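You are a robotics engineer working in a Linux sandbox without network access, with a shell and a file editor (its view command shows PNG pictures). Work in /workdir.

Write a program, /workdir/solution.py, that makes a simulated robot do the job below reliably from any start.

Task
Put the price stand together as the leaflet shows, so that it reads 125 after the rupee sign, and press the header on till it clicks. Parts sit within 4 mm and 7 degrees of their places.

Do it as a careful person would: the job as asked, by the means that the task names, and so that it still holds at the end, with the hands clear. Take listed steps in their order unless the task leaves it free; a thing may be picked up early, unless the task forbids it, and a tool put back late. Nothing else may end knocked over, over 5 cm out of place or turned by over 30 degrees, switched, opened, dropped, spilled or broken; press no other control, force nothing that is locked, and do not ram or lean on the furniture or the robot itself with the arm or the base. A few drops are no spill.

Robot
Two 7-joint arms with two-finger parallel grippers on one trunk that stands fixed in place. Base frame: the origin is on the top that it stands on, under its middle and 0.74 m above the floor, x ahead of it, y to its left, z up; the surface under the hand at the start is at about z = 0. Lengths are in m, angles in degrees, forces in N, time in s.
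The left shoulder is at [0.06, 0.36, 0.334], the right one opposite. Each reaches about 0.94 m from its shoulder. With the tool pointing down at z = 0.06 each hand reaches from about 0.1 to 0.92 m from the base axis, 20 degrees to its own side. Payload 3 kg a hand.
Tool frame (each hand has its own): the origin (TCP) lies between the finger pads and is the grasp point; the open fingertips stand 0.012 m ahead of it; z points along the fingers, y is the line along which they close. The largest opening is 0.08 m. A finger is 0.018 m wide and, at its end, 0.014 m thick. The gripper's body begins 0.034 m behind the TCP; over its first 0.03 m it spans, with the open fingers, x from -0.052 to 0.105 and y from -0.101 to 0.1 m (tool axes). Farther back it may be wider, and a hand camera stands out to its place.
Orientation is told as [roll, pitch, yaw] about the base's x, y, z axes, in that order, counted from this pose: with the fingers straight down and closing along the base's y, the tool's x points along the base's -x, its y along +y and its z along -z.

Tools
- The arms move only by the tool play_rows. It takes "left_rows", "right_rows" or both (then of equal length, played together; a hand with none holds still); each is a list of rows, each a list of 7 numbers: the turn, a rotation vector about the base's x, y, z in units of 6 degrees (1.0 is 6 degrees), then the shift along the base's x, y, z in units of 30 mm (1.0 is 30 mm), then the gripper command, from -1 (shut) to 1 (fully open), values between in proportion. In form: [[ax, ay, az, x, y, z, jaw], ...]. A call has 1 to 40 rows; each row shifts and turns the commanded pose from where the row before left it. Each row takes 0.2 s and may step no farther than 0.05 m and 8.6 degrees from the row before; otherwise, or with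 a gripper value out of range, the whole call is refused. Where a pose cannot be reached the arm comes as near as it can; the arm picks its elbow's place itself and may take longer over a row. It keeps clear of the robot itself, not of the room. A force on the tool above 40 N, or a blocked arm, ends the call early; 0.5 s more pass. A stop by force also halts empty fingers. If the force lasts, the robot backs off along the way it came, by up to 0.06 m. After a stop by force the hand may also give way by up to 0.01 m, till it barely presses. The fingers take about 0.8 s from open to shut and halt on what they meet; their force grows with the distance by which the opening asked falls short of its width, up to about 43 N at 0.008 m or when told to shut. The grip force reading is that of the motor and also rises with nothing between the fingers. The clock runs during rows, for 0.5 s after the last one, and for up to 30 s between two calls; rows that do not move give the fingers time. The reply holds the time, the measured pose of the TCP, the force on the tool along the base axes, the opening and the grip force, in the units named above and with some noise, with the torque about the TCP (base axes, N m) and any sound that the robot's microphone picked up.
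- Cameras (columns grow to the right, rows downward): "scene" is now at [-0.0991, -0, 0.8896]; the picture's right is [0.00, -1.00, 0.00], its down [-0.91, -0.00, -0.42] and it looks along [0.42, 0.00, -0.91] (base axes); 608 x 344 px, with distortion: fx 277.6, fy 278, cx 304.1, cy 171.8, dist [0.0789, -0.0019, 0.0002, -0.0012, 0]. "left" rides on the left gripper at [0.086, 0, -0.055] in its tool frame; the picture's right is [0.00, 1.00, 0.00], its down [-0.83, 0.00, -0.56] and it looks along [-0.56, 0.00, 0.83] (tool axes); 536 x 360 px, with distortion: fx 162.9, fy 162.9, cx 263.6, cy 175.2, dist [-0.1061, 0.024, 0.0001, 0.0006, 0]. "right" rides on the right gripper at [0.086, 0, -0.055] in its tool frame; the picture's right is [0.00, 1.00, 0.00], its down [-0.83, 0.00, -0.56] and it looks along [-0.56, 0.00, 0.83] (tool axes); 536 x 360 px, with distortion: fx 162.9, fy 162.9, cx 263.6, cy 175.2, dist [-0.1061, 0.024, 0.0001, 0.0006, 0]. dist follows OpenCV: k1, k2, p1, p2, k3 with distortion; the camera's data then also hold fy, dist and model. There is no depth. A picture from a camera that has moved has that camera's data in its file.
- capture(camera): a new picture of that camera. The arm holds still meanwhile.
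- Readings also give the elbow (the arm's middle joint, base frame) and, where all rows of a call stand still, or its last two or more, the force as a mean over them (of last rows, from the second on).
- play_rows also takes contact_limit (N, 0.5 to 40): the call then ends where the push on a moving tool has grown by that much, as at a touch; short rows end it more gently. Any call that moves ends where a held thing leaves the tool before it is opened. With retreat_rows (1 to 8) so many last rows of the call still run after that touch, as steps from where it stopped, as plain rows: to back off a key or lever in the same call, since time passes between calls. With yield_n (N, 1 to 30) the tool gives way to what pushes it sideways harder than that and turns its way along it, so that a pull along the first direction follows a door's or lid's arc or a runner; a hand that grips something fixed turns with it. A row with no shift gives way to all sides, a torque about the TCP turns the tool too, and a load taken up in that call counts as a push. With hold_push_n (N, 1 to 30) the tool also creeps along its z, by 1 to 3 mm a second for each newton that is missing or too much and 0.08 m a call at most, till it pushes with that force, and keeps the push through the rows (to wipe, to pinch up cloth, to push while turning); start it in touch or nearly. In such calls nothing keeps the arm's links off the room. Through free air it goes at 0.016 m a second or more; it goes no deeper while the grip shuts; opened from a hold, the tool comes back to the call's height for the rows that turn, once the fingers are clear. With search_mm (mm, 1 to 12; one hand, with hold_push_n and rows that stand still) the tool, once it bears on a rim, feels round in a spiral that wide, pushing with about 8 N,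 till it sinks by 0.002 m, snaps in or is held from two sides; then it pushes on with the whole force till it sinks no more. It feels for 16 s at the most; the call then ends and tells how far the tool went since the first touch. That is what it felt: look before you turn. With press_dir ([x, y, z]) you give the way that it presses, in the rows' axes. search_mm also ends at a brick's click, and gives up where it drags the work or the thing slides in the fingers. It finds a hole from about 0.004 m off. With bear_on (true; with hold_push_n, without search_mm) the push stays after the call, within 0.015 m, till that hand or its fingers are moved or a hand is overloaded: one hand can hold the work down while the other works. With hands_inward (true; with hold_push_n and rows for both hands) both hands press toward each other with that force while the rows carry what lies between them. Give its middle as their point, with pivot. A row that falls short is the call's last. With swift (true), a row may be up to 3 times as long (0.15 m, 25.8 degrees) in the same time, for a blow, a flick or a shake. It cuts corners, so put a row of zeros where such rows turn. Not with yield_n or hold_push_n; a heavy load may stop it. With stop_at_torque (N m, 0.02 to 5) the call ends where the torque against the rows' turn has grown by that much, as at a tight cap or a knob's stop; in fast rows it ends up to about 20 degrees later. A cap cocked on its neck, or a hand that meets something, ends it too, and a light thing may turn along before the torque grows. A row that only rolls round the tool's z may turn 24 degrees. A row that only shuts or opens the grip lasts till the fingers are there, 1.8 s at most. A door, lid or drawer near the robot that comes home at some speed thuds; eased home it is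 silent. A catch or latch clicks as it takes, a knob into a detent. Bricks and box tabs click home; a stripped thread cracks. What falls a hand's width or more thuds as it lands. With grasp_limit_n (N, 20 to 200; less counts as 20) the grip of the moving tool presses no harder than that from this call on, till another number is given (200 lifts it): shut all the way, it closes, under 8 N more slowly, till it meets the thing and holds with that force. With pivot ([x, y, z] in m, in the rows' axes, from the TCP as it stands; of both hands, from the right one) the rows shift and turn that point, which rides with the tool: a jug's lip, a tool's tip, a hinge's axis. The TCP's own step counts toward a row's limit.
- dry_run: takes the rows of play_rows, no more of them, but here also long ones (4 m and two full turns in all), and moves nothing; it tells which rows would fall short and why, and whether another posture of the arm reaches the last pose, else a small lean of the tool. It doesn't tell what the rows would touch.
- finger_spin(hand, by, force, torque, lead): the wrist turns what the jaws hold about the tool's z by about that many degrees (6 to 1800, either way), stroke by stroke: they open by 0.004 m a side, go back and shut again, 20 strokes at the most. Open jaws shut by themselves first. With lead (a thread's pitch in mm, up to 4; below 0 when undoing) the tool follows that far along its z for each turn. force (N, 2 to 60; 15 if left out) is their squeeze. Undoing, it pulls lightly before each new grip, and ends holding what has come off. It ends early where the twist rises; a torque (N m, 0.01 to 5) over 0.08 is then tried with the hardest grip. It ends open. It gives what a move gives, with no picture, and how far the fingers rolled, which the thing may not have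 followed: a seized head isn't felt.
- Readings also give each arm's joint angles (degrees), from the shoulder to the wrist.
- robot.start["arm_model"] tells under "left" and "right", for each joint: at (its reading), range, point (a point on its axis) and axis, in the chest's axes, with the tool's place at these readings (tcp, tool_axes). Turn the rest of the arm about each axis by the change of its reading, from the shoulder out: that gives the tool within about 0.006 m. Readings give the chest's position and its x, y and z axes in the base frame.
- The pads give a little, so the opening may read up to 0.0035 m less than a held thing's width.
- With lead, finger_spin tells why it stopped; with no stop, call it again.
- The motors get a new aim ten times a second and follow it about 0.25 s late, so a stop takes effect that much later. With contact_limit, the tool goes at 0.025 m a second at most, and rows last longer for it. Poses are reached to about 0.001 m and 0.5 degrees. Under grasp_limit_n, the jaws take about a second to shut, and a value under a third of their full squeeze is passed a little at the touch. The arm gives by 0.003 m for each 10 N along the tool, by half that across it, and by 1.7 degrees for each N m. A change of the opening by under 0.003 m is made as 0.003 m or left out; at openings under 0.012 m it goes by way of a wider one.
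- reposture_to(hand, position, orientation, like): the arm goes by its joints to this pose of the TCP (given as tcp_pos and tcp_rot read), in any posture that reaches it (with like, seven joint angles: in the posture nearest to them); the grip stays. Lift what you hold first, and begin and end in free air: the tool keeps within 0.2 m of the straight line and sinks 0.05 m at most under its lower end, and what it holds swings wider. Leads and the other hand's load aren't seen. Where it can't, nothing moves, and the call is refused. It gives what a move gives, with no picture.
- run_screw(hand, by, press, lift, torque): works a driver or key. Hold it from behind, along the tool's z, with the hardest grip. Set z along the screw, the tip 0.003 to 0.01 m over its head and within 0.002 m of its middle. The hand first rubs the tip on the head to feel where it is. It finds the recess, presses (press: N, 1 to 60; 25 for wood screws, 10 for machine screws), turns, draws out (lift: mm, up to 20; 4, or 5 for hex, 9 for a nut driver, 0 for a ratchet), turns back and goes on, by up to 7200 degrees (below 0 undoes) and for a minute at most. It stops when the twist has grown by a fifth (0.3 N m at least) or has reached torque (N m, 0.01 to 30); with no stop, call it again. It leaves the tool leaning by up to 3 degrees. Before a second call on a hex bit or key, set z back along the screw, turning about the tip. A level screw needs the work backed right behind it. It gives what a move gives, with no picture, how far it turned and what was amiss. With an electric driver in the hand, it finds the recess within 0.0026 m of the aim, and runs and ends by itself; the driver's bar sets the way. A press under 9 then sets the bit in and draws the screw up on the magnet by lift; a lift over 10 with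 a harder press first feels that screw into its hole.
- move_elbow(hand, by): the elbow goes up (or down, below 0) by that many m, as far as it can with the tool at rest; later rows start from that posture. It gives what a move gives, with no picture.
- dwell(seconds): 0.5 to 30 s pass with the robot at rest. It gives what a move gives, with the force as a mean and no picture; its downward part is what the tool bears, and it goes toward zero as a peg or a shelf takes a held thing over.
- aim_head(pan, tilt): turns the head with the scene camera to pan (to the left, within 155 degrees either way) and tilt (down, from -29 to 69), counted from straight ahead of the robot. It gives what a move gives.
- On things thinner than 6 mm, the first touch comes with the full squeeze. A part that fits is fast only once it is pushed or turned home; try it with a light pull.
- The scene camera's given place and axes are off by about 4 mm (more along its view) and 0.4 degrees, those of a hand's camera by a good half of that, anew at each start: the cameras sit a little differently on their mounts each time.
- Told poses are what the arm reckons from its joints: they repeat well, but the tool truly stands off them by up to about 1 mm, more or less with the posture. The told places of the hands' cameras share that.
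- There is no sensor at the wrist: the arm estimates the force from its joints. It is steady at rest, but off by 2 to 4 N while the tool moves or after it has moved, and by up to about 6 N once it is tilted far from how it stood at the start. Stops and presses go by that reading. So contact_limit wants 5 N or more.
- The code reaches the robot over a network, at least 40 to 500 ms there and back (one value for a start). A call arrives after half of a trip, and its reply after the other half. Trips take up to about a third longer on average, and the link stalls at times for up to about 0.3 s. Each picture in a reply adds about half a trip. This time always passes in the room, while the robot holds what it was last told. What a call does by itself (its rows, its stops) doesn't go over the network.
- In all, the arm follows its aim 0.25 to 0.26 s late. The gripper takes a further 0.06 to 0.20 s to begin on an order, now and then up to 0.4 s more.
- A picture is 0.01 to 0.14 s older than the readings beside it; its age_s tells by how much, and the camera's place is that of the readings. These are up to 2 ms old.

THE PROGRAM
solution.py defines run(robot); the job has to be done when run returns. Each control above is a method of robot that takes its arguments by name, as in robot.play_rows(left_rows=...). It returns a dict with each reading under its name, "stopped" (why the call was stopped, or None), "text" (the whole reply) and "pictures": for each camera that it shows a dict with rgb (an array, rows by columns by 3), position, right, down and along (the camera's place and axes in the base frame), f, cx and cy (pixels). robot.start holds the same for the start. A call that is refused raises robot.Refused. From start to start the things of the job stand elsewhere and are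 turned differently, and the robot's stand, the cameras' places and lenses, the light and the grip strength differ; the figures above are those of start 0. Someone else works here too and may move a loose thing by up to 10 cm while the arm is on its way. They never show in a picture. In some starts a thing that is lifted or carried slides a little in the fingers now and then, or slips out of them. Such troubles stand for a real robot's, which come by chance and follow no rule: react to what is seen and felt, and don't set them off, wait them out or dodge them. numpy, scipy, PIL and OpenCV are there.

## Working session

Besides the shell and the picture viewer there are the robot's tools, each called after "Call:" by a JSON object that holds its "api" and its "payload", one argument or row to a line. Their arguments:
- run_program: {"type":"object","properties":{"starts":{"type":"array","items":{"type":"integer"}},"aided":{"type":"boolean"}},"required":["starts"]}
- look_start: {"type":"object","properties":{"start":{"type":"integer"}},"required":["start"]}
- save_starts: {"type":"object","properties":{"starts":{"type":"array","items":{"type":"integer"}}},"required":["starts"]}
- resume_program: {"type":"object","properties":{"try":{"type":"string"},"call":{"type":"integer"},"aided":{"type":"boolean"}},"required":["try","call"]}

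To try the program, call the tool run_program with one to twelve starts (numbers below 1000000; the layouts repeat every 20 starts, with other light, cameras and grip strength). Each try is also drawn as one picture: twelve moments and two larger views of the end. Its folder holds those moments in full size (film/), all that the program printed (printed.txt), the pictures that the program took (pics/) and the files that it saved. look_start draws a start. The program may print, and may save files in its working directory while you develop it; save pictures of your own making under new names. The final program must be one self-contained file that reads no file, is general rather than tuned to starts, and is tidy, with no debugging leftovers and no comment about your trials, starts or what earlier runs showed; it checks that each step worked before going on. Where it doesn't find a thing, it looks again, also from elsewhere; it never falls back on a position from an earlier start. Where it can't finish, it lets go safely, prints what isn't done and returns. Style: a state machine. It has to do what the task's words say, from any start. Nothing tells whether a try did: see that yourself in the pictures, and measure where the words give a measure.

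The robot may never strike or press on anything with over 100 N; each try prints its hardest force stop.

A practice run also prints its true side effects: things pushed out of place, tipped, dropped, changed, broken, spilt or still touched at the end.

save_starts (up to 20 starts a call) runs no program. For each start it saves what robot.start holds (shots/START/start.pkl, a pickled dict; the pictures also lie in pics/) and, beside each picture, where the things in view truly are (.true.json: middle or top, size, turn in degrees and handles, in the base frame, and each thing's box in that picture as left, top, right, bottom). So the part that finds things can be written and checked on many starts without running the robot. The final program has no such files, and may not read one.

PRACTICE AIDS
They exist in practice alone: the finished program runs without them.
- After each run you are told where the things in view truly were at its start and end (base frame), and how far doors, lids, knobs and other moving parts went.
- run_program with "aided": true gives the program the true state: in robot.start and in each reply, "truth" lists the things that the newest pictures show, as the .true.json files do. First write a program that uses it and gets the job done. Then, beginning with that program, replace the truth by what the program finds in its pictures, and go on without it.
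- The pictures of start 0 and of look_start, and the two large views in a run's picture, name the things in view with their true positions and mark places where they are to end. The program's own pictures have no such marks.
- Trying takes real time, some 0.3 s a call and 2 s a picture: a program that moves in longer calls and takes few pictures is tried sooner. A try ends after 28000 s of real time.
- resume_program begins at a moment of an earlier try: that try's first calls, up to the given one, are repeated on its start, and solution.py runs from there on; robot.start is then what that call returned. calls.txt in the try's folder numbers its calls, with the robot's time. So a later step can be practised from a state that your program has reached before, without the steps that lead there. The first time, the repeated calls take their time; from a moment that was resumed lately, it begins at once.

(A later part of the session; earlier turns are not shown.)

View /tmp/m0.png

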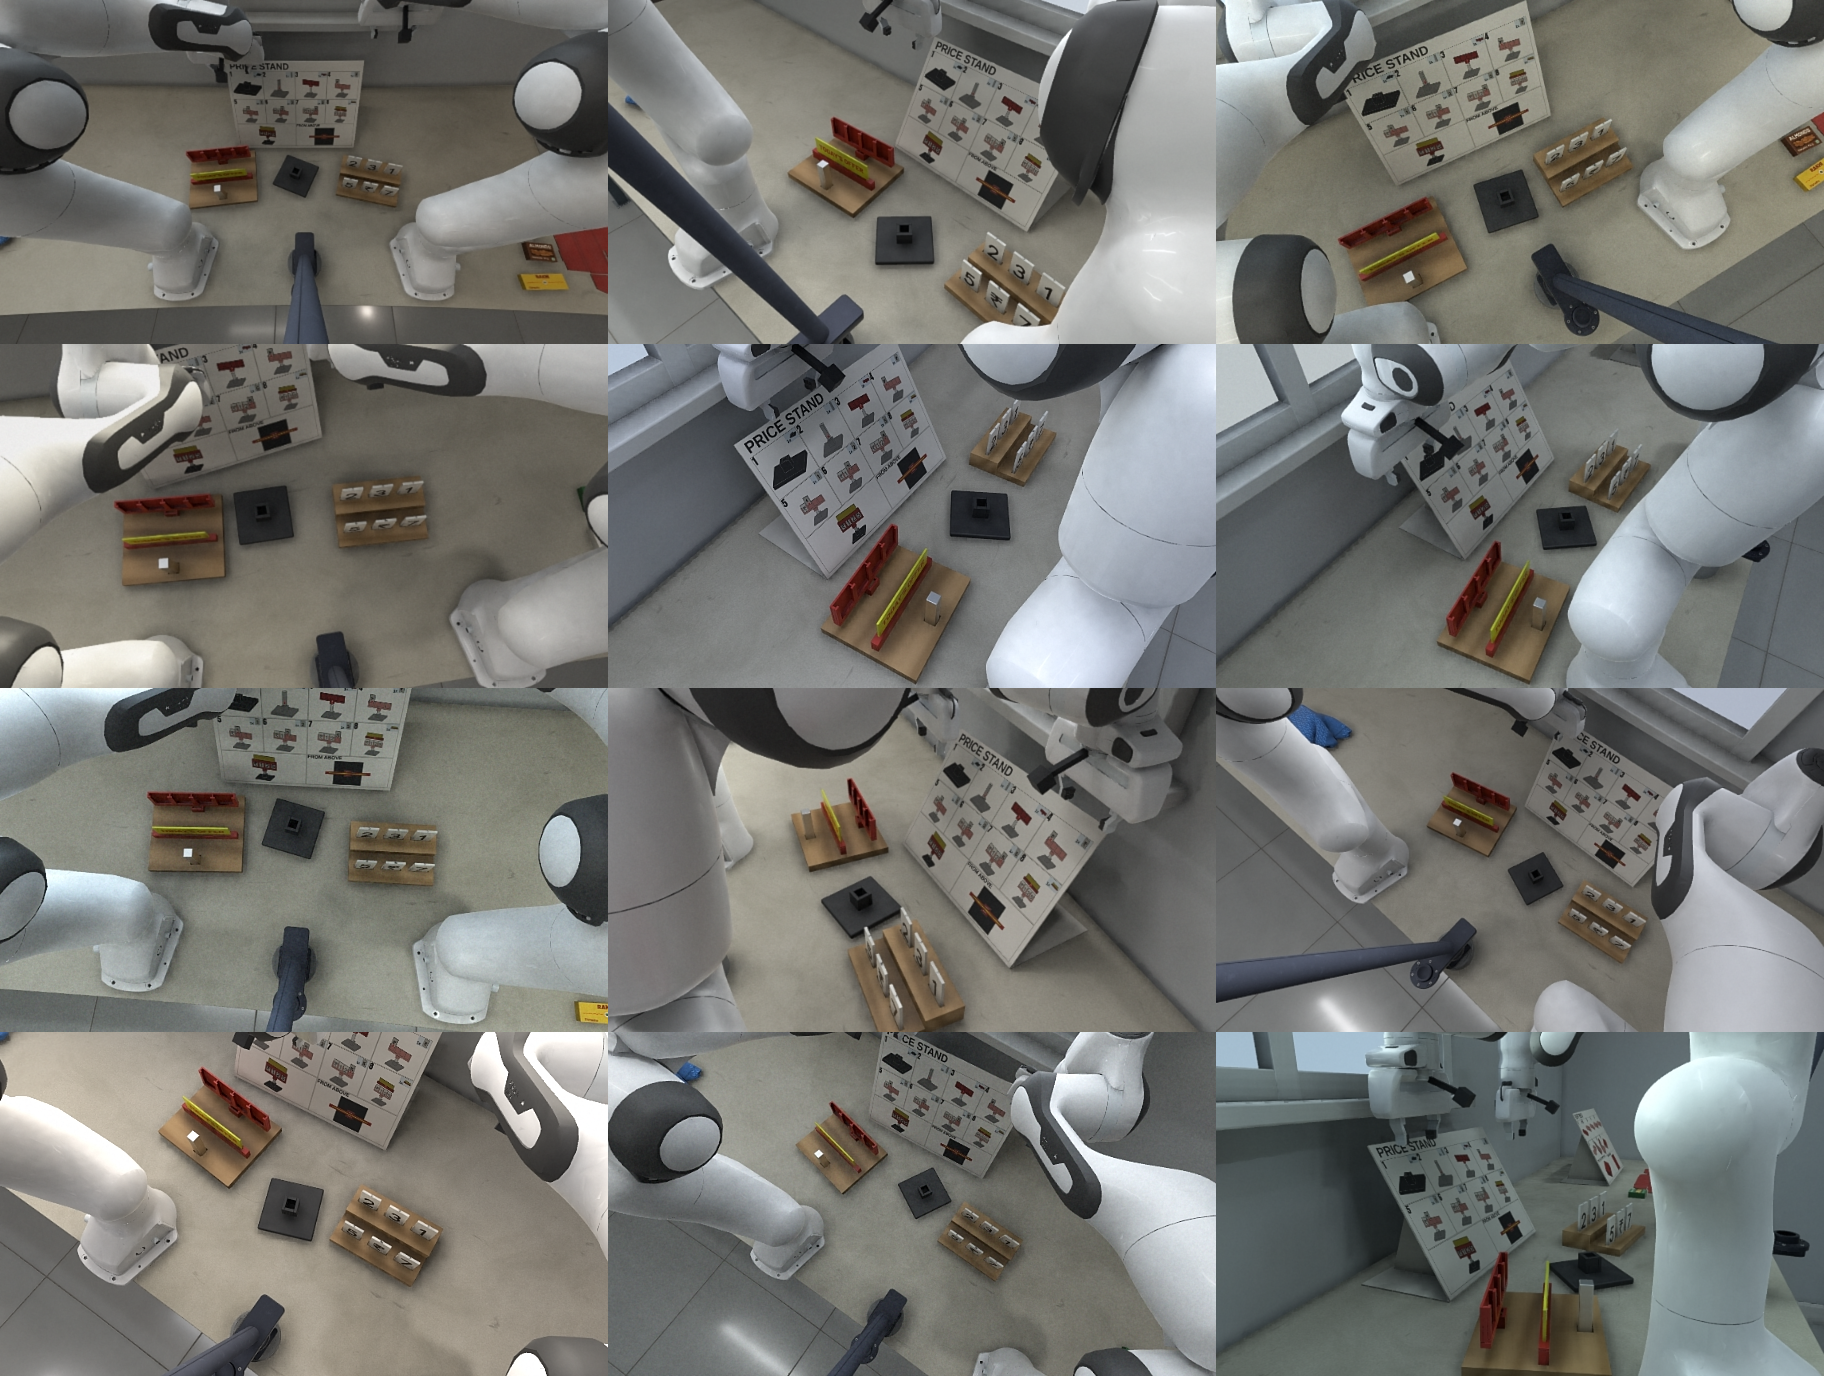

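View /tmp/m1.png

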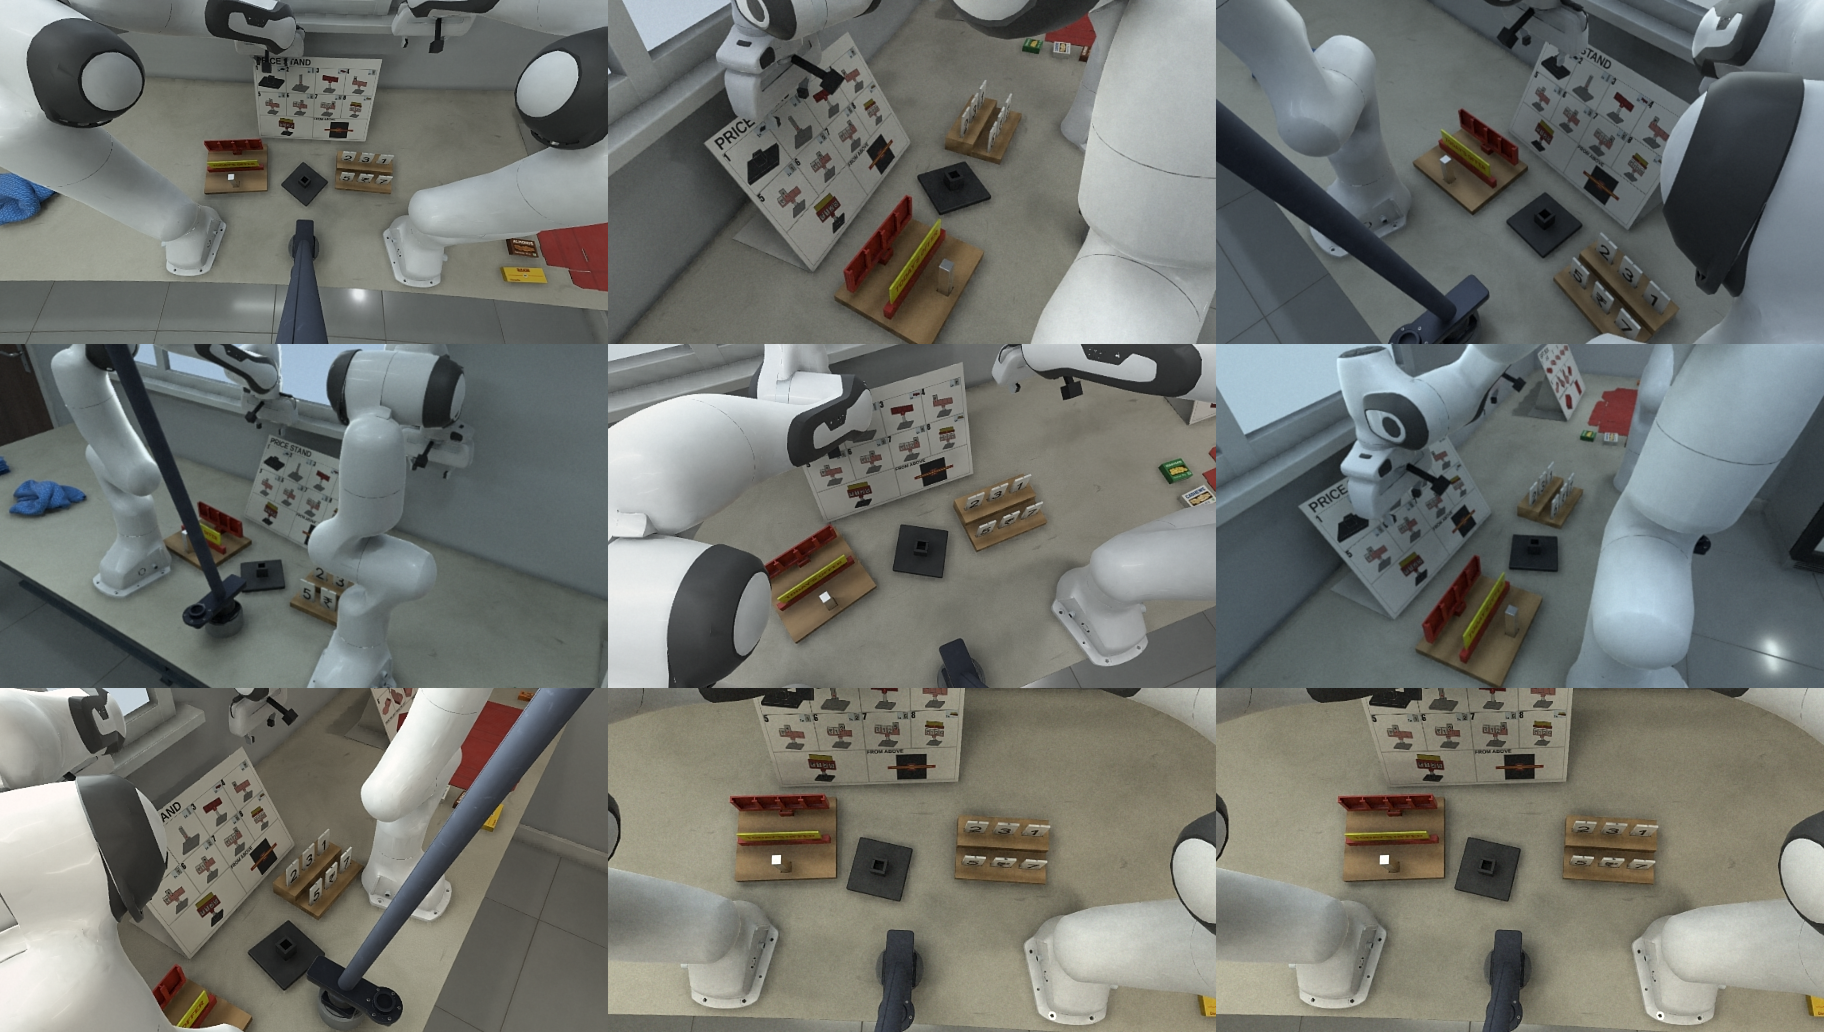

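```bash
mkdir -p /workdir/dev; cd /workdir; cat > dev/base.py <<'E'
import numpy as np, cv2, pickle
from scipy.spatial.transform import Rotation as Rot
R0=np.diag([-1.,1.,-1.])
def ori(roll=0,pitch=0,yaw=0):
    return Rot.from_euler('xyz',[roll,pitch,yaw],degrees=True).as_matrix()@R0
class Bot:
    def __init__(s,robot):
        s.r=robot; s.last=robot.start; s.jaw={'left':1.,'right':1.}; s.n=0; s.shots=[]
    def pose(s,h):
        return np.array(s.last[h+'_tcp_pos'],float), ori(*s.last[h+'_tcp_rot'])
    def rows(s,h,p,R,step=0.04,turn=7.,jaw=None):
        p0,Ra=s.pose(h)
        if jaw is not None: s.jaw[h]=jaw
        d=np.array(p)-p0; w=Rot.from_matrix(R@Ra.T).as_rotvec(degrees=True)
        n=int(max(1,np.ceil(np.linalg.norm(d)/step),np.ceil(np.linalg.norm(w)/turn)))
        return [list(w/n/6)+list(d/n/0.03)+[s.jaw[h]]]*n
    def go(s,h,p,R,step=0.04,turn=7.,jaw=None,**kw):
        rows=s.rows(h,p,R,step,turn,jaw)
        s.last=s.r.play_rows(**{h+'_rows':[[float(v) for v in r] for r in rows]},**kw)
        q,Q=s.pose(h)
        print(h,'go',np.round(p,4),'err',np.round((q-p)*1000,1),round(np.degrees(Rot.from_matrix(Q@R.T).magnitude()),2),'t',s.last['t'],'stop',s.last['stopped'],'F',s.last[h+'_contact_force'],'w',s.last[h+'_width'],'J',s.last[h+'_joint angles'],list(s.last.get('pictures',{})))
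        return s.last
    def snap(s,cam,name):
        r=s.r.capture(camera=cam)
        pic=r['pictures'][cam]
        s.shots.append(dict(name=name,cam=cam,pic=pic,truth=r.get('truth'),read={k:v for k,v in s.last.items() if k not in('pictures','truth','text')}))
        pickle.dump(s.shots,open('shots.pkl','wb'))
        return r
E
cat dev/base.py > solution.py; cat >> solution.py <<'E'
def run(robot):
    b=Bot(robot)
    T={t['name']:t for t in (robot.start['truth']['things'] if isinstance(robot.start['truth'],dict) else robot.start['truth'])}
    for h in('left','right'):
        p,R=b.pose(h); b.go(h,[p[0],p[1],0.38],R)
    print(b.last['text'])
    b.go('right',[0.36,-0.35,0.36],ori())
    L=np.array(T['price stand leaflet']['centre'])
    b.go('left',[0.36,0.14,0.36],ori())
    for k,(dy,x,z) in enumerate([(0.11,0.44,0.29),(-0.09,0.44,0.29),(-0.09,0.39,0.21),(0.11,0.39,0.21),(0.11,0.35,0.15),(-0.08,0.35,0.15)]):
        b.go('left',[x,L[1]+dy,z],ori(0,-35,0))
        r=b.snap('left','leaf%d'%k)
    print(r['text'],r.keys())
    b.go('left',[0.30,0.03,0.25],ori(0,0,0))
    b.snap('left','over')
    b.go('left',[0.32,0.03,0.10],ori(0,0,0))
    b.snap('left','foot')
    b.go('left',[0.30,0.03,0.25],ori(0,0,0))
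    b.go('left',[0.33,0.277,0.22],ori(0,0,0))
    b.snap('left','parts')
    b.go('left',[0.36,0.285,0.13],ori(0,0,7))
    b.snap('left','frame')
    b.go('left',[0.41,0.29,0.13],ori(0,0,7))
    b.snap('left','frame2')
    b.go('left',[0.29,0.277,0.13],ori(0,0,7))
    b.snap('left','header')
    b.go('left',[0.23,0.27,0.13],ori(0,0,7))
    b.snap('left','stem')
    b.go('right',[0.30,-0.22,0.22],ori(0,0,-12))
    b.snap('right','tiles')
    b.go('right',[0.24,-0.21,0.14],ori(0,0,-12))
    b.snap('right','tiles2')
E
```

```text
(no output)
```

Call:
{"api": "run_program", "payload": {
  "starts": [0],
  "aided": true
}}

```text
start 0: the program ran to its end; ended at 36 s after 35 calls; force stops 0; side effects: none; picture: runs/002_start0/film.png
truly, at the start (base frame, m): price stand foot middle [0.293, 0.029, 0.023], turned -23.0 degrees; square stem middle [0.213, 0.269, 0.049], turned -83.0 degrees; price frame middle [0.345, 0.285, 0.057], turned -83.0 degrees; rupee sign tile middle [0.235, -0.211, 0.043], turned -102.0 degrees; figure one tile middle [0.29, -0.289, 0.065], turned -102.0 degrees; figure two tile middle [0.317, -0.163, 0.065], turned -102.0 degrees; figure five tile middle [0.249, -0.149, 0.043], turned -102.0 degrees; offer header middle [0.271, 0.276, 0.053], turned -83.0 degrees; price stand leaflet middle [0.502, 0.031, 0.133], turned -90.0 degrees; parts holder middle [0.281, 0.277, 0.017], turned -83.0 degrees; figure three tile middle [0.303, -0.226, 0.065], turned -102.0 degrees; tile holder middle [0.269, -0.219, 0.02], turned -102.0 degrees
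truly, at the end (base frame, m): price stand foot middle [0.293, 0.029, 0.023], turned -23.0 degrees; square stem middle [0.213, 0.269, 0.049], turned -83.0 degrees; price frame middle [0.345, 0.285, 0.057], turned -83.0 degrees; rupee sign tile middle [0.235, -0.211, 0.043], turned -102.0 degrees; figure one tile middle [0.29, -0.289, 0.065], turned -102.0 degrees; figure two tile middle [0.317, -0.163, 0.065], turned -102.0 degrees; figure five tile middle [0.249, -0.149, 0.043], turned -102.0 degrees; offer header middle [0.271, 0.276, 0.053], turned -83.0 degrees; figure three tile middle [0.303, -0.226, 0.065], turned -102.0 degrees; figure seven tile middle [0.221, -0.274, 0.043], turned -102.0 degrees; tile holder middle [0.269, -0.219, 0.02], turned -102.0 degrees; parts holder middle [0.281, 0.277, 0.017], turned -83.0 degrees; price stand leaflet middle [0.502, 0.031, 0.133], turned -90.0 degrees
rr [ 0.2 -0.6  0. ] 0.44 t 7.8 stop None F [-1.6, -1.2, 0.5] w 0.08 J [0.2, -29.4, 33.8, 162.3, -13.7, 13.6, 46.8] []
left go [ 0.44  -0.059  0.29 ] err [ 1.2  0.  -0.4] 0.44 t 10.1 stop None F [-1.1, -0.7, 1.2] w 0.08 J [-34.7, -12.7, 84.6, 134.1, -31.2, 28.1, 77.9] []
left go [ 0.39  -0.059  0.21 ] err [-0.7  0.   0.4] 0.37 t 11.7 stop None F [-0.5, -0.9, 1.2] w 0.08 J [-43.3, -20.9, 98.6, 141.3, -29.7, 18.9, 86.4] []
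left go [0.39  0.141 0.21 ] err [ 0.1 -0.  -0.2] 0.37 t 14.0 stop None F [-1.0, -0.7, 0.5] w 0.08 J [-11.1, -27.9, 47.6, 170.2, -33.2, 0.8, 71.0] []
left go [0.35  0.141 0.15 ] err [-0.3 -0.1  0.3] 0.34 t 17.7 stop None F [-0.1, -0.2, 1.9] w 0.08 J [-27.3, -45.5, 103.0, 163.4, 100.3, 9.1, -16.8] []
left go [ 0.35  -0.049  0.15 ] err [ 0.7  0.8 -0.3] 0.26 t 20.8 stop None F [0.1, 0.3, -0.3] w 0.08 J [-79.5, -33.1, 148.8, 115.3, 144.8, -30.5, -75.2] []
taken dict_keys(['stopped', 'text', 'taken', 'truth', 'pictures'])
left go [0.3  0.03 0.25] err [ 37.4 -57.2 -74.5] 25.6 t 22.3 stop None F [0.0, -0.9, 0.9] w 0.08 J [-81.4, -25.9, 144.4, 115.8, 164.1, -32.9, -100.4] []
left go [0.32 0.03 0.1 ] err [  9.2 -35.2  48. ] 16.9 t 23.7 stop None F [0.5, -1.1, -0.1] w 0.08 J [-101.4, -23.2, 162.7, 118.0, 164.8, -32.7, -104.9] []
left go [0.3  0.03 0.25] err [ 28.2 -32.4 -99.6] 16.8 t 24.9 stop None F [-1.2, -1.7, -1.7] w 0.08 J [-101.3, -22.5, 162.5, 118.6, 164.7, -32.8, -104.9] []
left go [0.33  0.277 0.22 ] err [  -3.2 -208.   -51.7] 14.3 t 26.2 stop None F [0.6, -1.9, -0.5] w 0.08 J [-105.2, -12.1, 161.0, 130.3, 164.6, -31.0, -110.7] []
left go [0.36  0.285 0.13 ] err [ -28.3 -167.1   29.3] 13.73 t 27.7 stop None F [-0.3, -1.3, 0.9] w 0.08 J [-111.6, -8.8, 161.8, 136.2, 164.8, -28.6, -115.3] []
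left go [0.41 0.29 0.13] err [ -68.7 -145.1   25.1] 13.38 t 28.9 stop None F [0.9, -1.2, 1.2] w 0.08 J [-113.5, -8.0, 159.7, 138.4, 164.4, -27.2, -117.7] []
left go [0.29  0.277 0.13 ] err [ 37.2 -98.6  18.9] 11.36 t 30.3 stop None F [0.6, -1.1, 1.4] w 0.08 J [-116.2, -4.9, 159.4, 143.6, 164.5, -25.8, -119.5] []
left go [0.23 0.27 0.13] err [ 87.  -82.3  17.1] 10.74 t 31.5 stop None F [-0.4, -1.6, 0.3] w 0.08 J [-115.5, -3.5, 158.8, 146.0, 163.7, -25.3, -118.1] []
right go [ 0.3  -0.22  0.22] err [ 0.2 -0.5  0.4] 0.36 t 33.5 stop None F [-0.2, -1.5, 0.3] w 0.08 J [15.4, -43.4, 18.8, 173.7, 16.8, 49.6, 30.5] []
right go [ 0.24 -0.21  0.14] err [26.3 -3.6 33.7] 0.36 t 35.9 stop None F [-0.5, 0.0, -0.7] w 0.08 J [-21.7, -98.7, 79.2, 173.8, 80.4, 99.9, -3.8] []
```

```bash
cd /workdir; ls -R runs | head -80; cat runs/002_start0/printed.txt | head -50; head -20 runs/002_start0/calls.txt
```

```text
runs:
002_start0

runs/002_start0:
calls.txt
film
film.png
pics
printed.txt
shots.pkl
solution.py

runs/002_start0/film:
00_0s.png
01_6s.png
02_6s.png
03_12s.png
04_18s.png
05_18s.png
06_24s.png
07_24s.png
08_29s.png
09_36s.png
10_36s.png
11_36s.png

runs/002_start0/pics:
000_left.json
000_left.png
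000_right.json
000_right.png
000_scene.json
000_scene.png
007_left.json
007_left.png
009_left.json
009_left.png
012_left.json
012_left.png
014_left.json
014_left.png
017_left.json
017_left.png
019_left.json
019_left.png
021_left.json
021_left.png
024_left.json
024_left.png
027_left.json
027_left.png
029_left.json
029_left.png
032_left.json
032_left.png
034_left.json
034_left.png
036_left.json
036_left.png
038_right.json
038_right.png
041_right.json
041_right.png
left go [0.5171 0.2143 0.38  ] err [-0.3  0.2  0.2] 0.0 t 1.4 stop None F [-1.9, -1.1, -0.4] w 0.08 J [12.7, -13.7, 4.6, 126.6, 1.2, 67.1, 16.8] []
right go [ 0.5733 -0.2402  0.38  ] err [-0.3 -0.3  0.1] 0.1 t 2.3 stop None F [0.1, -0.1, -1.0] w 0.08 J [6.9, -5.4, 6.0, 117.7, 0.6, 67.7, 12.6] []
t: 2.3
left_tcp_pos: [0.5169, 0.2144, 0.3797]
left_tcp_rot: [0.0, 0.0, 0.1]
left_contact_force: [-1.8, -0.8, -0.7]
left_moment: [0.05, -0.18, -0.33]
left_width: 0.08
left_grasp_force: 0.1
left_joint angles: [12.7, -13.6, 4.6, 126.6, 1.2, 67.0, 16.8]
left_elbow: [0.0641, 0.3518, 0.6611]
right_tcp_pos: [0.573, -0.2405, 0.3801]
right_tcp_rot: [0.0, 0.0, 0.0]
right_contact_force: [0.1, -0.1, -1.0]
right_moment: [0.15, -0.1, -0.15]
right_width: 0.08
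right_grasp_force: 0.0
right_joint angles: [6.9, -5.4, 6.0, 117.7, 0.6, 67.7, 12.6]
right_elbow: [0.1102, -0.345, 0.656]
right joints allow a turn about the tool's z of: [100.0, -220.0]
chest position: [-0.0001, 0.0, 0.334]
chest axes: [[1.0, 0.0, 0.0], [0.0, 1.0, 0.0], [0.0, 0.0, 1.0]]
head pan, tilt: [0.0, 65.2]
right go [ 0.36 -0.35  0.36] err [ 0.1  0.5 -0.7] 0.14 t 4.4 stop None F [-0.1, 0.2, 0.7] w 0.08 J [3.2, -47.8, -1.1, 156.0, -0.7, 71.7, 2.7] []
left go [0.36 0.14 0.36] err [-0.3 -0.1  0.5] 0.25 t 6.1 stop None F [0.3, -0.8, 0.5] w 0.08 J [20.5, -33.8, 14.0, 146.0, 8.3, 67.0, 29.1] []
left go [0.44  0.141 0.29 ] err [ 0.2 -0.6  0. ] 0.44 t 7.8 stop None F [-1.6, -1.2, 0.5] w 0.08 J [0.2, -29.4, 33.8, 162.3, -13.7, 13.6, 46.8] []
left go [ 0.44  -0.059  0.29 ] err [ 1.2  0.  -0.4] 0.44 t 10.1 stop None F [-1.1, -0.7, 1.2] w 0.08 J [-34.7, -12.7, 84.6, 134.1, -31.2, 28.1, 77.9] []
left go [ 0.39  -0.059  0.21 ] err [-0.7  0.   0.4] 0.37 t 11.7 stop None F [-0.5, -0.9, 1.2] w 0.08 J [-43.3, -20.9, 98.6, 141.3, -29.7, 18.9, 86.4] []
left go [0.39  0.141 0.21 ] err [ 0.1 -0.  -0.2] 0.37 t 14.0 stop None F [-1.0, -0.7, 0.5] w 0.08 J [-11.1, -27.9, 47.6, 170.2, -33.2, 0.8, 71.0] []
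left go [0.35  0.141 0.15 ] err [-0.3 -0.1  0.3] 0.34 t 17.7 stop None F [-0.1, -0.2, 1.9] w 0.08 J [-27.3, -45.5, 103.0, 163.4, 100.3, 9.1, -16.8] []
left go [ 0.35  -0.049  0.15 ] err [ 0.7  0.8 -0.3] 0.26 t 20.8 stop None F [0.1, 0.3, -0.3] w 0.08 J [-79.5, -33.1, 148.8, 115.3, 144.8, -30.5, -75.2] []
taken dict_keys(['stopped', 'text', 'taken', 'truth', 'pictures'])
left go [0.3  0.03 0.25] err [ 37.4 -57.2 -74.5] 25.6 t 22.3 stop None F [0.0, -0.9, 0.9] w 0.08 J [-81.4, -25.9, 144.4, 115.8, 164.1, -32.9, -100.4] []
left go [0.32 0.03 0.1 ] err [  9.2 -35.2  48. ] 16.9 t 23.7 stop None F [0.5, -1.1, -0.1] w 0.08 J [-101.4, -23.2, 162.7, 118.0, 164.8, -32.7, -104.9] []
left go [0.3  0.03 0.25] err [ 28.2 -32.4 -99.6] 16.8 t 24.9 stop None F [-1.2, -1.7, -1.7] w 0.08 J [-101.3, -22.5, 162.5, 118.6, 164.7, -32.8, -104.9] []
left go [0.33  0.277 0.22 ] err [  -3.2 -208.   -51.7] 14.3 t 26.2 stop None F [0.6, -1.9, -0.5] w 0.08 J [-105.2, -12.1, 161.0, 130.3, 164.6, -31.0, -110.7] []
left go [0.36  0.285 0.13 ] err [ -28.3 -167.1   29.3] 13.73 t 27.7 stop None F [-0.3, -1.3, 0.9] w 0.08 J [-111.6, -8.8, 161.8, 136.2, 164.8, -28.6, -115.3] []
left go [0.41 0.29 0.13] err [ -68.7 -145.1   25.1] 13.38 t 28.9 stop None F [0.9, -1.2, 1.2] w 0.08 J [-113.5, -8.0, 159.7, 138.4, 164.4, -27.2, -117.7] []
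left go [0.29  0.277 0.13 ] err [ 37.2 -98.6  18.9] 11.36 t 30.3 stop None F [0.6, -1.1, 1.4] w 0.08 J [-116.2, -4.9, 159.4, 143.6, 164.5, -25.8, -119.5] []
left go [0.23 0.27 0.13] err [ 87.  -82.3  17.1] 10.74 t 31.5 stop None F [-0.4, -1.6, 0.3] w 0.08 J [-115.5, -3.5, 158.8, 146.0, 163.7, -25.3, -118.1] []
right go [ 0.3  -0.22  0.22] err [ 0.2 -0.5  0.4] 0.36 t 33.5 stop None F [-0.2, -1.5, 0.3] w 0.08 J [15.4, -43.4, 18.8, 173.7, 16.8, 49.6, 30.5] []
right go [ 0.24 -0.21  0.14] err [26.3 -3.6 33.7] 0.36 t 35.9 stop None F [-0.5, 0.0, -0.7] w 0.08 J [-21.7, -98.7, 79.2, 173.8, 80.4, 99.9, -3.8] []
1 1.4 s play_rows
2 2.3 s play_rows
3 4.4 s play_rows
4 6.1 s play_rows
5 7.8 s play_rows
6 8.0 s capture
7 10.1 s play_rows
8 10.2 s capture
9 11.7 s play_rows
10 11.8 s capture
11 14.0 s play_rows
12 14.2 s capture
13 17.7 s play_rows
14 17.9 s capture
15 20.8 s play_rows
16 21.0 s capture
17 22.3 s play_rows
18 22.4 s capture
19 23.7 s play_rows
20 23.9 s capture
```

View /workdir/runs/002_start0/film.png

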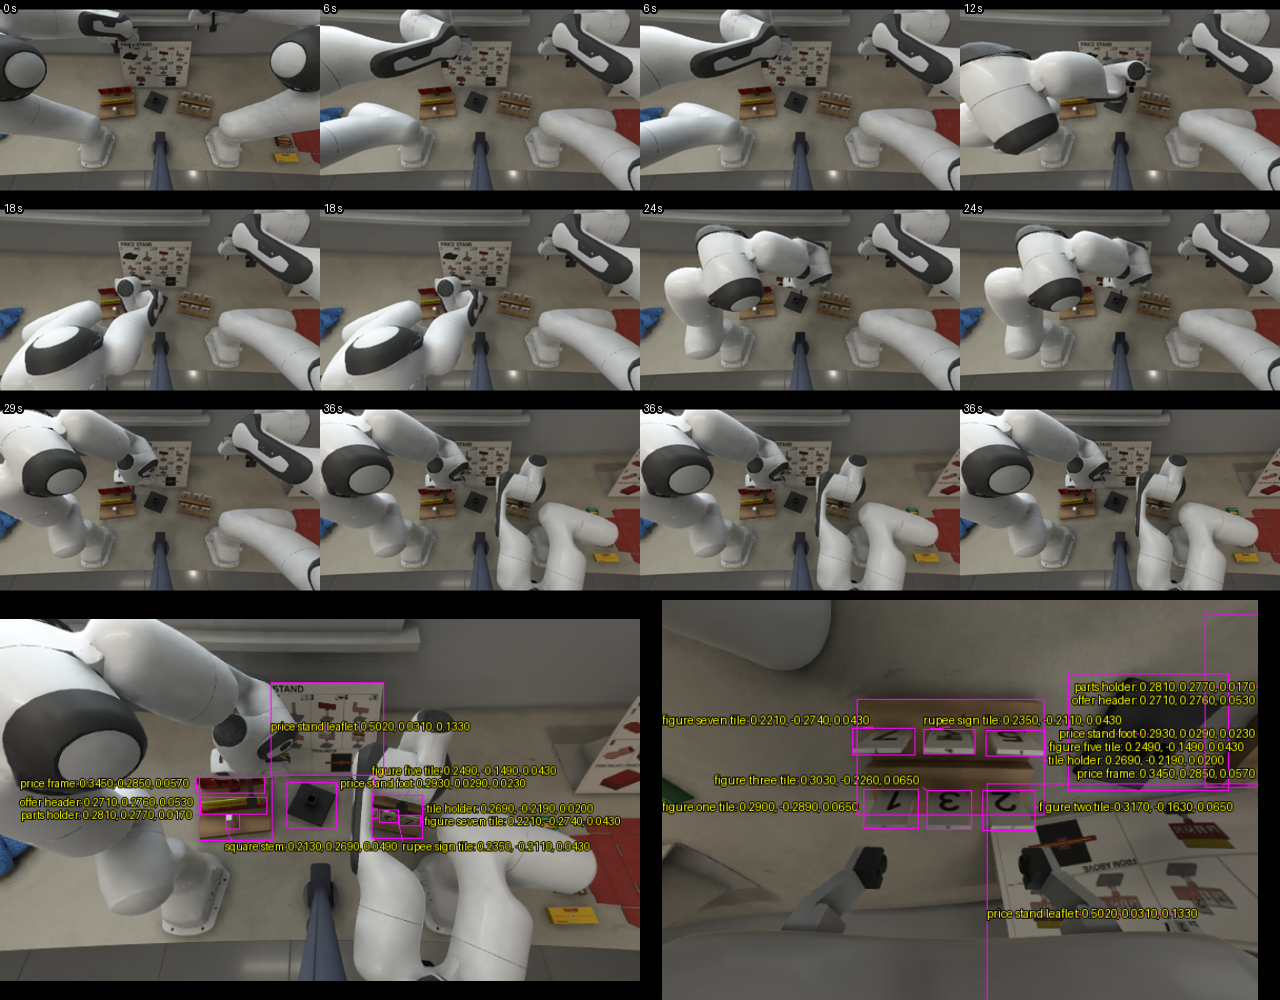

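```bash
cd /workdir; cat > dev/mont.py <<'E'
import sys,pickle,cv2,numpy as np
# usage: mont.py run out scale cols names...
run,out,sc,cols=sys.argv[1],sys.argv[2],float(sys.argv[3]),int(sys.argv[4])
S=pickle.load(open(run+'/shots.pkl','rb'))
names=sys.argv[5:]
ims=[]
for s in S:
    if names and s['name'] not in names: continue
    im=s['pic']['rgb']
    if s['cam']!='scene': im=im[:300][::-1,::-1]
    im=np.clip(im.astype(float)*230/np.percentile(im,99.5),0,255).astype(np.uint8)
    im=cv2.resize(im,None,fx=sc,fy=sc,interpolation=cv2.INTER_CUBIC).copy()
    cv2.putText(im,s['name'],(5,18),0,0.6,(0,255,0),2)
    ims.append(im)
H=max(i.shape[0] for i in ims);W=max(i.shape[1] for i in ims)
ims=[np.pad(i,((0,H-i.shape[0]),(0,W-i.shape[1]),(0,0))) for i in ims]
while len(ims)%cols: ims.append(ims[0]*0)
cv2.imwrite(out,np.vstack([np.hstack(ims[i:i+cols]) for i in range(0,len(ims),cols)])[...,::-1])
E
python3 dev/mont.py runs/002_start0 /tmp/a.png 1.8 2 leaf0 leaf1 leaf2 leaf3 leaf4 leaf5
```

```text
(no output)
```

View /tmp/a.png

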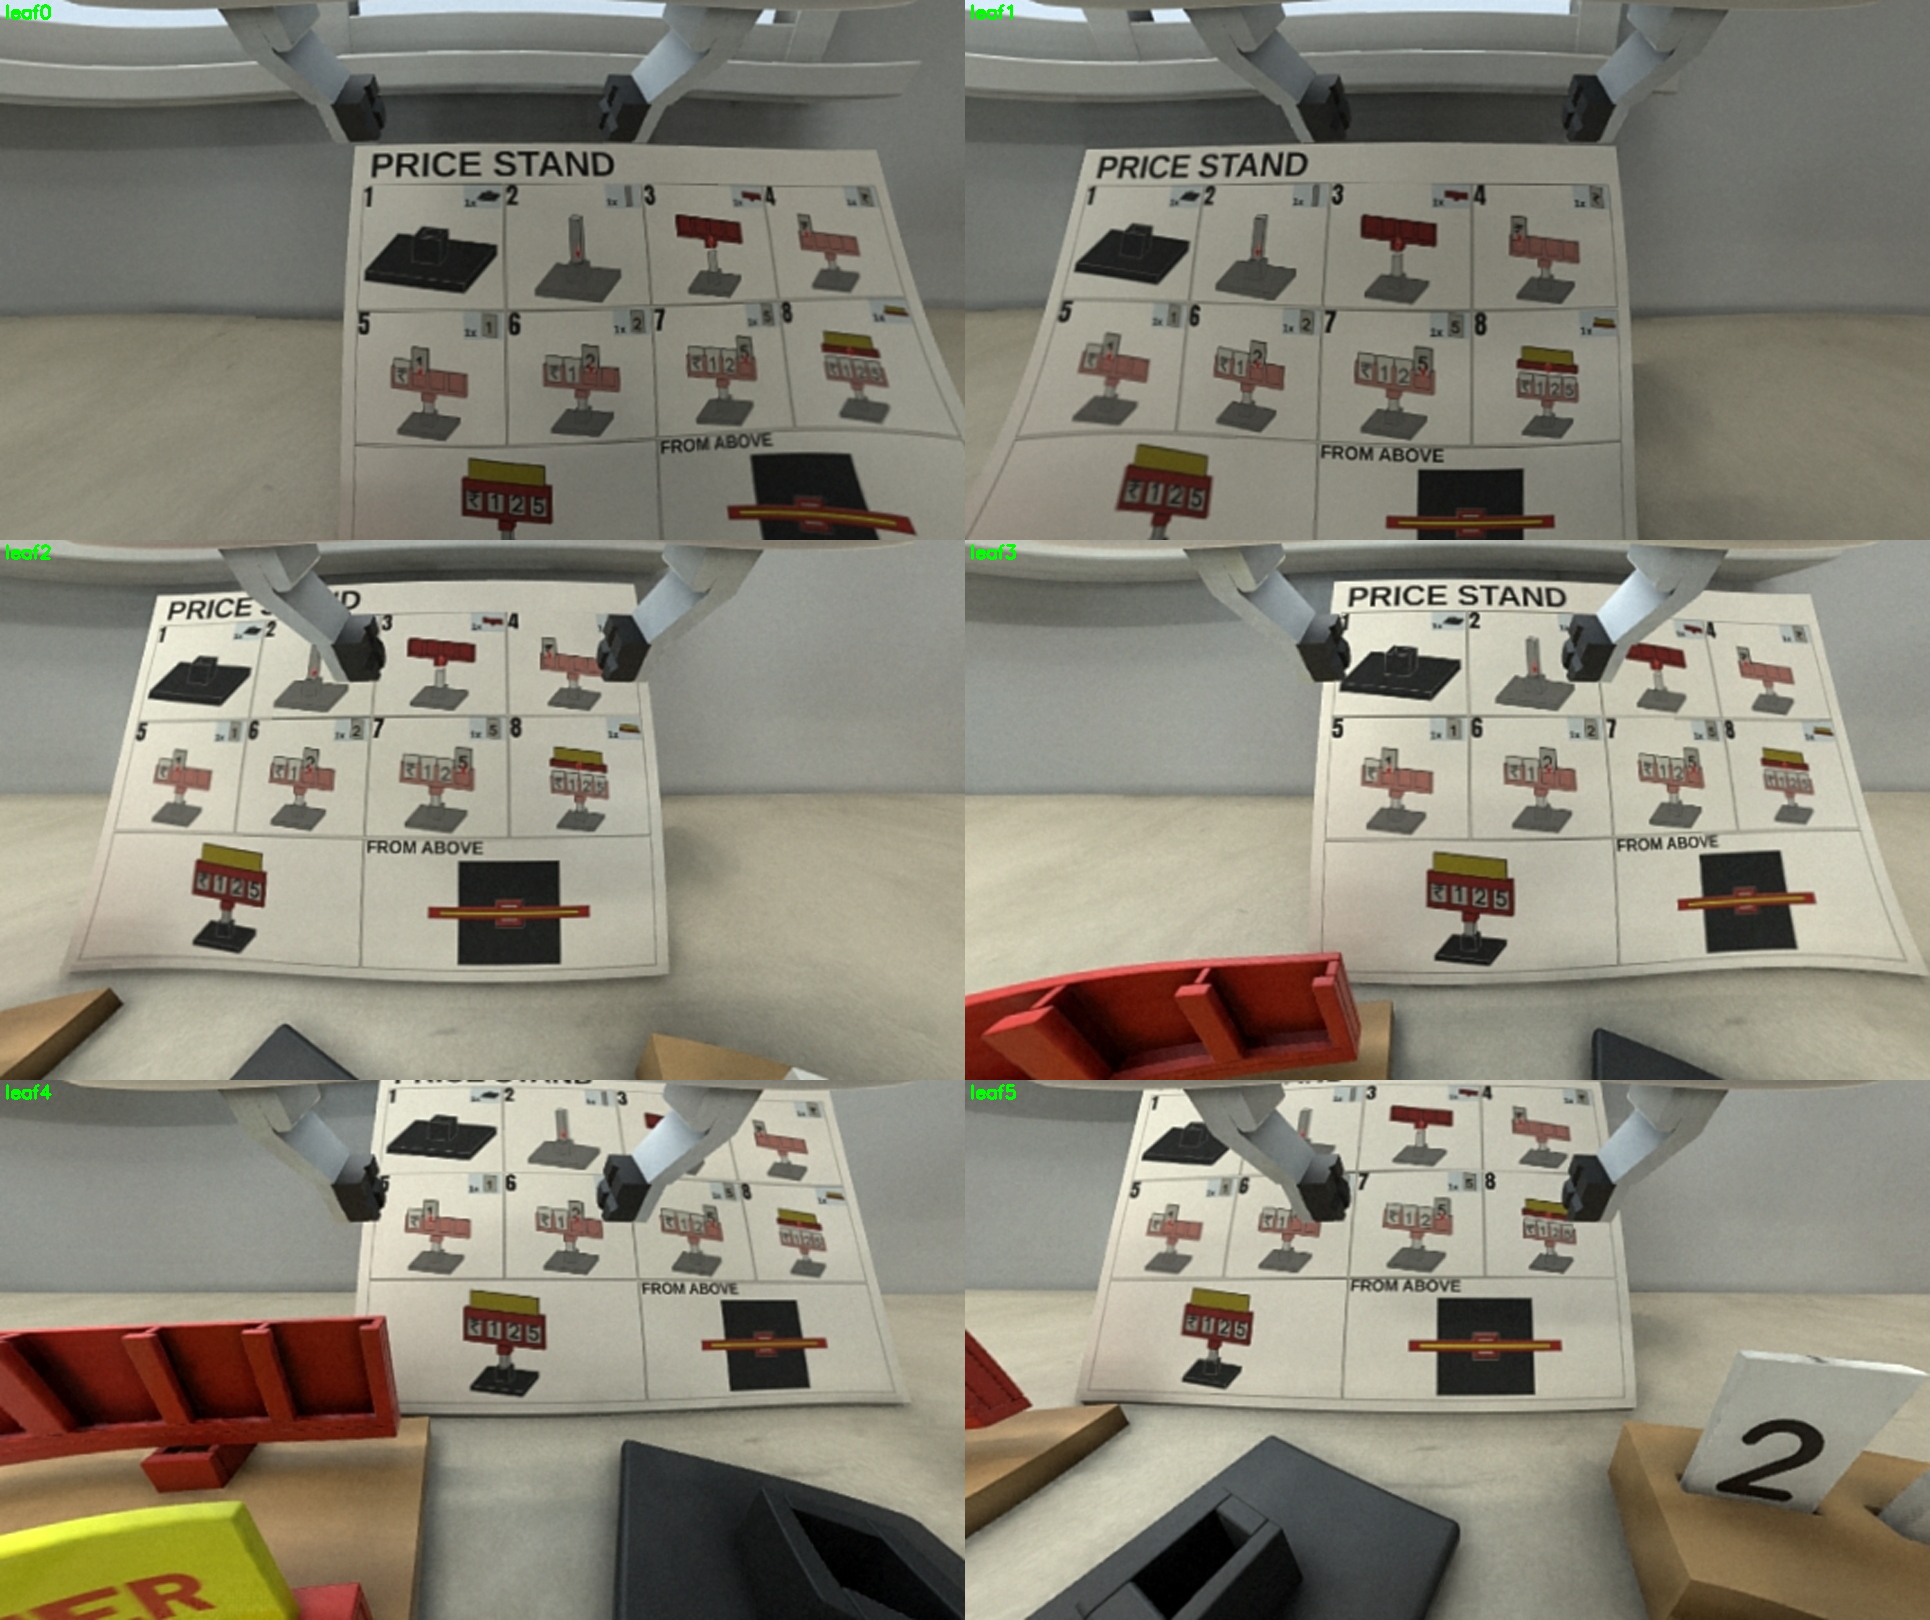

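```bash
cd /workdir; cat > dev/kin.py <<'E'
import numpy as np
from scipy.spatial.transform import Rotation as Rot
def rodr(a,t):
    K=np.array([[0,-a[2],a[1]],[a[2],0,-a[0]],[-a[1],a[0],0]])
    return np.eye(3)+np.sin(t)*K+(1-np.cos(t))*K@K
class Arm:
    def __init__(s,start,h):
        m=start['arm_model'][h]
        C=np.array(start['chest axes']).T; c=np.array(start['chest position'])
        s.at=np.array(m['at']); s.rng=np.array(m['range'])
        s.P=np.array(m['point'])@C.T+c; s.A=np.array(m['axis'])@C.T; s.A/=np.linalg.norm(s.A,axis=1)[:,None]
        s.tcp=C@np.array(m['tcp'])+c; s.T=Rot.from_matrix(C@np.array(m['tool_axes']).T).as_matrix()
    def fk(s,q):
        R=np.eye(3);t=np.zeros(3);P=[];A=[]
        for i in range(7):
            p=R@s.P[i]+t; a=R@s.A[i]; P.append(p);A.append(a)
            Q=rodr(a,np.radians(q[i]-s.at[i])); R=Q@R; t=Q@(t-p)+p
        return R@s.tcp+t,R@s.T,np.array(P),np.array(A)
    def ik(s,p,R,q,it=80,margin=2):
        q=np.array(q,float)
        for k in range(it):
            x,X,P,A=s.fk(q)
            e=np.r_[p-x,0.3*Rot.from_matrix(R@X.T).as_rotvec()]
            if np.linalg.norm(e)<2e-4: return q,True
            J=np.vstack([np.cross(A,x-P).T,0.3*A.T])
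            for _ in range(2):
                d=J.T@np.linalg.solve(J@J.T+1e-4*np.eye(6),e)
                bad=((q<=s.rng[:,0]+margin+1e-6)&(d<0))|((q>=s.rng[:,1]-margin-1e-6)&(d>0))
                if not bad.any(): break
                J[:,bad]=0
            d=np.degrees(d); d*=min(1,15/max(1e-9,np.abs(d).max()))
            q=np.clip(q+d,s.rng[:,0]+margin,s.rng[:,1]-margin)
        return q,False
E
cat > /tmp/a.py <<'E'
import sys; sys.path.insert(0,'dev')
from kin import *; from base import *
import json
np.set_printoptions(precision=4,suppress=True,linewidth=160)
s=pickle.load(open('shots/0/start.pkl','rb'))
for h in('left','right'):
    a=Arm(s,h)
    x,X,P,A=a.fk(np.zeros(7)); print(h,x,X,P,A,sep='\n')
a=Arm(s,'left')
print(a.fk([-43.3, -20.9, 98.6, 141.3, -29.7, 18.9, 86.4])[0],a.fk([-79.5, -33.1, 148.8, 115.3, 144.8, -30.5, -75.2])[0])
for i in range(20):
    T={t['name']:t for t in json.load(open(f'shots/{i}/pics/000_scene.true.json'))['things']}
    out=[]
    for n in['square stem','price frame','offer header','rupee sign tile','figure one tile','figure two tile','figure five tile','price stand foot']:
        if n not in T: out.append('    -    ');continue
        c=np.array(T[n]['centre'])
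        out.append('%.2f/%.2f'%(np.hypot(c[0]-.06,c[1]-.36),np.hypot(c[0]-.06,c[1]+.36)))
    print('%2d'%i,*out,sep='  ')
E
python3 /tmp/a.py
```

```text
left
[-0.0283  0.3601  1.2411]
[[ 1.     -0.0005 -0.0002]
 [ 0.0005  1.      0.0001]
 [ 0.0002 -0.0001  1.    ]]
[[ 0.0598  0.36    0.334 ]
 [ 0.0598  0.36    0.334 ]
 [ 0.0598  0.36    0.6501]
 [ 0.1422  0.3601  0.65  ]
 [ 0.0597  0.3601  1.0341]
 [ 0.0597  0.3601  1.0341]
 [-0.0283  0.3601  1.1411]]
[[ 0.      0.     -1.    ]
 [-0.0005  1.      0.    ]
 [-0.     -0.     -1.    ]
 [-0.0004  1.     -0.    ]
 [ 0.0001 -0.0001 -1.    ]
 [-0.0004  1.     -0.0001]
 [ 0.0002 -0.0001 -1.    ]]
right
[-0.028  -0.36    1.2411]
[[ 1.     -0.0005  0.0001]
 [ 0.0005  1.      0.    ]
 [-0.0001 -0.      1.    ]]
[[ 0.06   -0.36    0.334 ]
 [ 0.06   -0.36    0.334 ]
 [ 0.06   -0.36    0.65  ]
 [ 0.1425 -0.36    0.65  ]
 [ 0.0601 -0.36    1.0341]
 [ 0.0601 -0.36    1.0341]
 [-0.0279 -0.36    1.1411]]
[[ 0.      0.      1.    ]
 [-0.0004  1.      0.    ]
 [ 0.0001 -0.      1.    ]
 [-0.0005  1.     -0.    ]
 [ 0.0001 -0.      1.    ]
 [-0.0005  1.     -0.0001]
 [ 0.0001  0.      1.    ]]
[ 0.3896 -0.0589  0.2106] [ 0.3503 -0.0484  0.1493]
 0  0.18/0.65  0.29/0.71  0.23/0.67  0.60/0.23  0.69/0.24  0.58/0.32  0.54/0.28  0.40/0.45
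 1  0.21/0.71  0.34/0.77  0.26/0.74  0.57/0.30  0.65/0.32  0.55/0.39  0.51/0.35  0.36/0.49
 2  0.14/0.63  0.26/0.66  0.19/0.64  0.58/0.19  0.66/0.21  0.54/0.29  0.52/0.25  0.40/0.40
 3  0.21/0.70  0.34/0.74  0.27/0.71  0.57/0.30  0.66/0.32  0.55/0.39  0.51/0.35  0.40/0.55
 4  0.21/0.69  0.34/0.75  0.27/0.71  0.61/0.28  0.70/0.31  0.58/0.37  0.55/0.32  0.41/0.46
 5  0.16/0.70  0.29/0.76  0.22/0.72  0.54/0.27  0.63/0.27  0.52/0.36  0.48/0.32  0.38/0.48
 6  0.19/0.64  0.30/0.69  0.23/0.66  0.59/0.24  0.68/0.27  0.56/0.33  0.53/0.28  0.41/0.47
 7  0.21/0.70  0.34/0.74  0.27/0.71  0.57/0.31  0.66/0.33  0.55/0.40  0.51/0.35  0.40/0.48
 8  0.24/0.63  0.35/0.71  0.28/0.66  0.66/0.25  0.74/0.31  0.62/0.34  0.60/0.28  0.46/0.41
 9  0.20/0.74  0.33/0.78  0.26/0.75  0.52/0.34  0.61/0.36  0.50/0.44  0.47/0.39  0.33/0.50
10  0.21/0.80  0.34/0.82  0.27/0.81  0.52/0.34  0.61/0.35  0.50/0.44  0.46/0.39  0.39/0.56
11  0.18/0.63  0.29/0.70  0.23/0.66  0.59/0.22  0.68/0.23  0.57/0.31  0.53/0.27  0.38/0.43
12  0.18/0.63  0.30/0.69  0.23/0.65  0.60/0.24  0.68/0.27  0.57/0.34  0.54/0.29  0.39/0.40
13  0.25/0.61  0.38/0.65  0.30/0.62  0.66/0.24  0.74/0.28  0.63/0.33  0.60/0.27  0.48/0.42
14  0.17/0.67  0.29/0.72  0.22/0.69  0.55/0.27  0.64/0.27  0.53/0.36  0.49/0.32  0.39/0.47
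15  0.13/0.65  0.25/0.67  0.18/0.65  0.58/0.20      -      0.54/0.29  0.52/0.25  0.36/0.41
16  0.25/0.61  0.35/0.69  0.29/0.64  0.66/0.25  0.75/0.31  0.63/0.34  0.60/0.28  0.46/0.41
17  0.21/0.70  0.34/0.74  0.26/0.71  0.56/0.29  0.65/0.29  0.54/0.38  0.50/0.34  0.37/0.48
18      -      0.27/0.64  0.20/0.61  0.63/0.15  0.71/0.18  0.59/0.25  0.57/0.21  0.41/0.34
19  0.18/0.64  0.29/0.69  0.23/0.66  0.60/0.23  0.68/0.26  0.57/0.32  0.54/0.27  0.34/0.44
```

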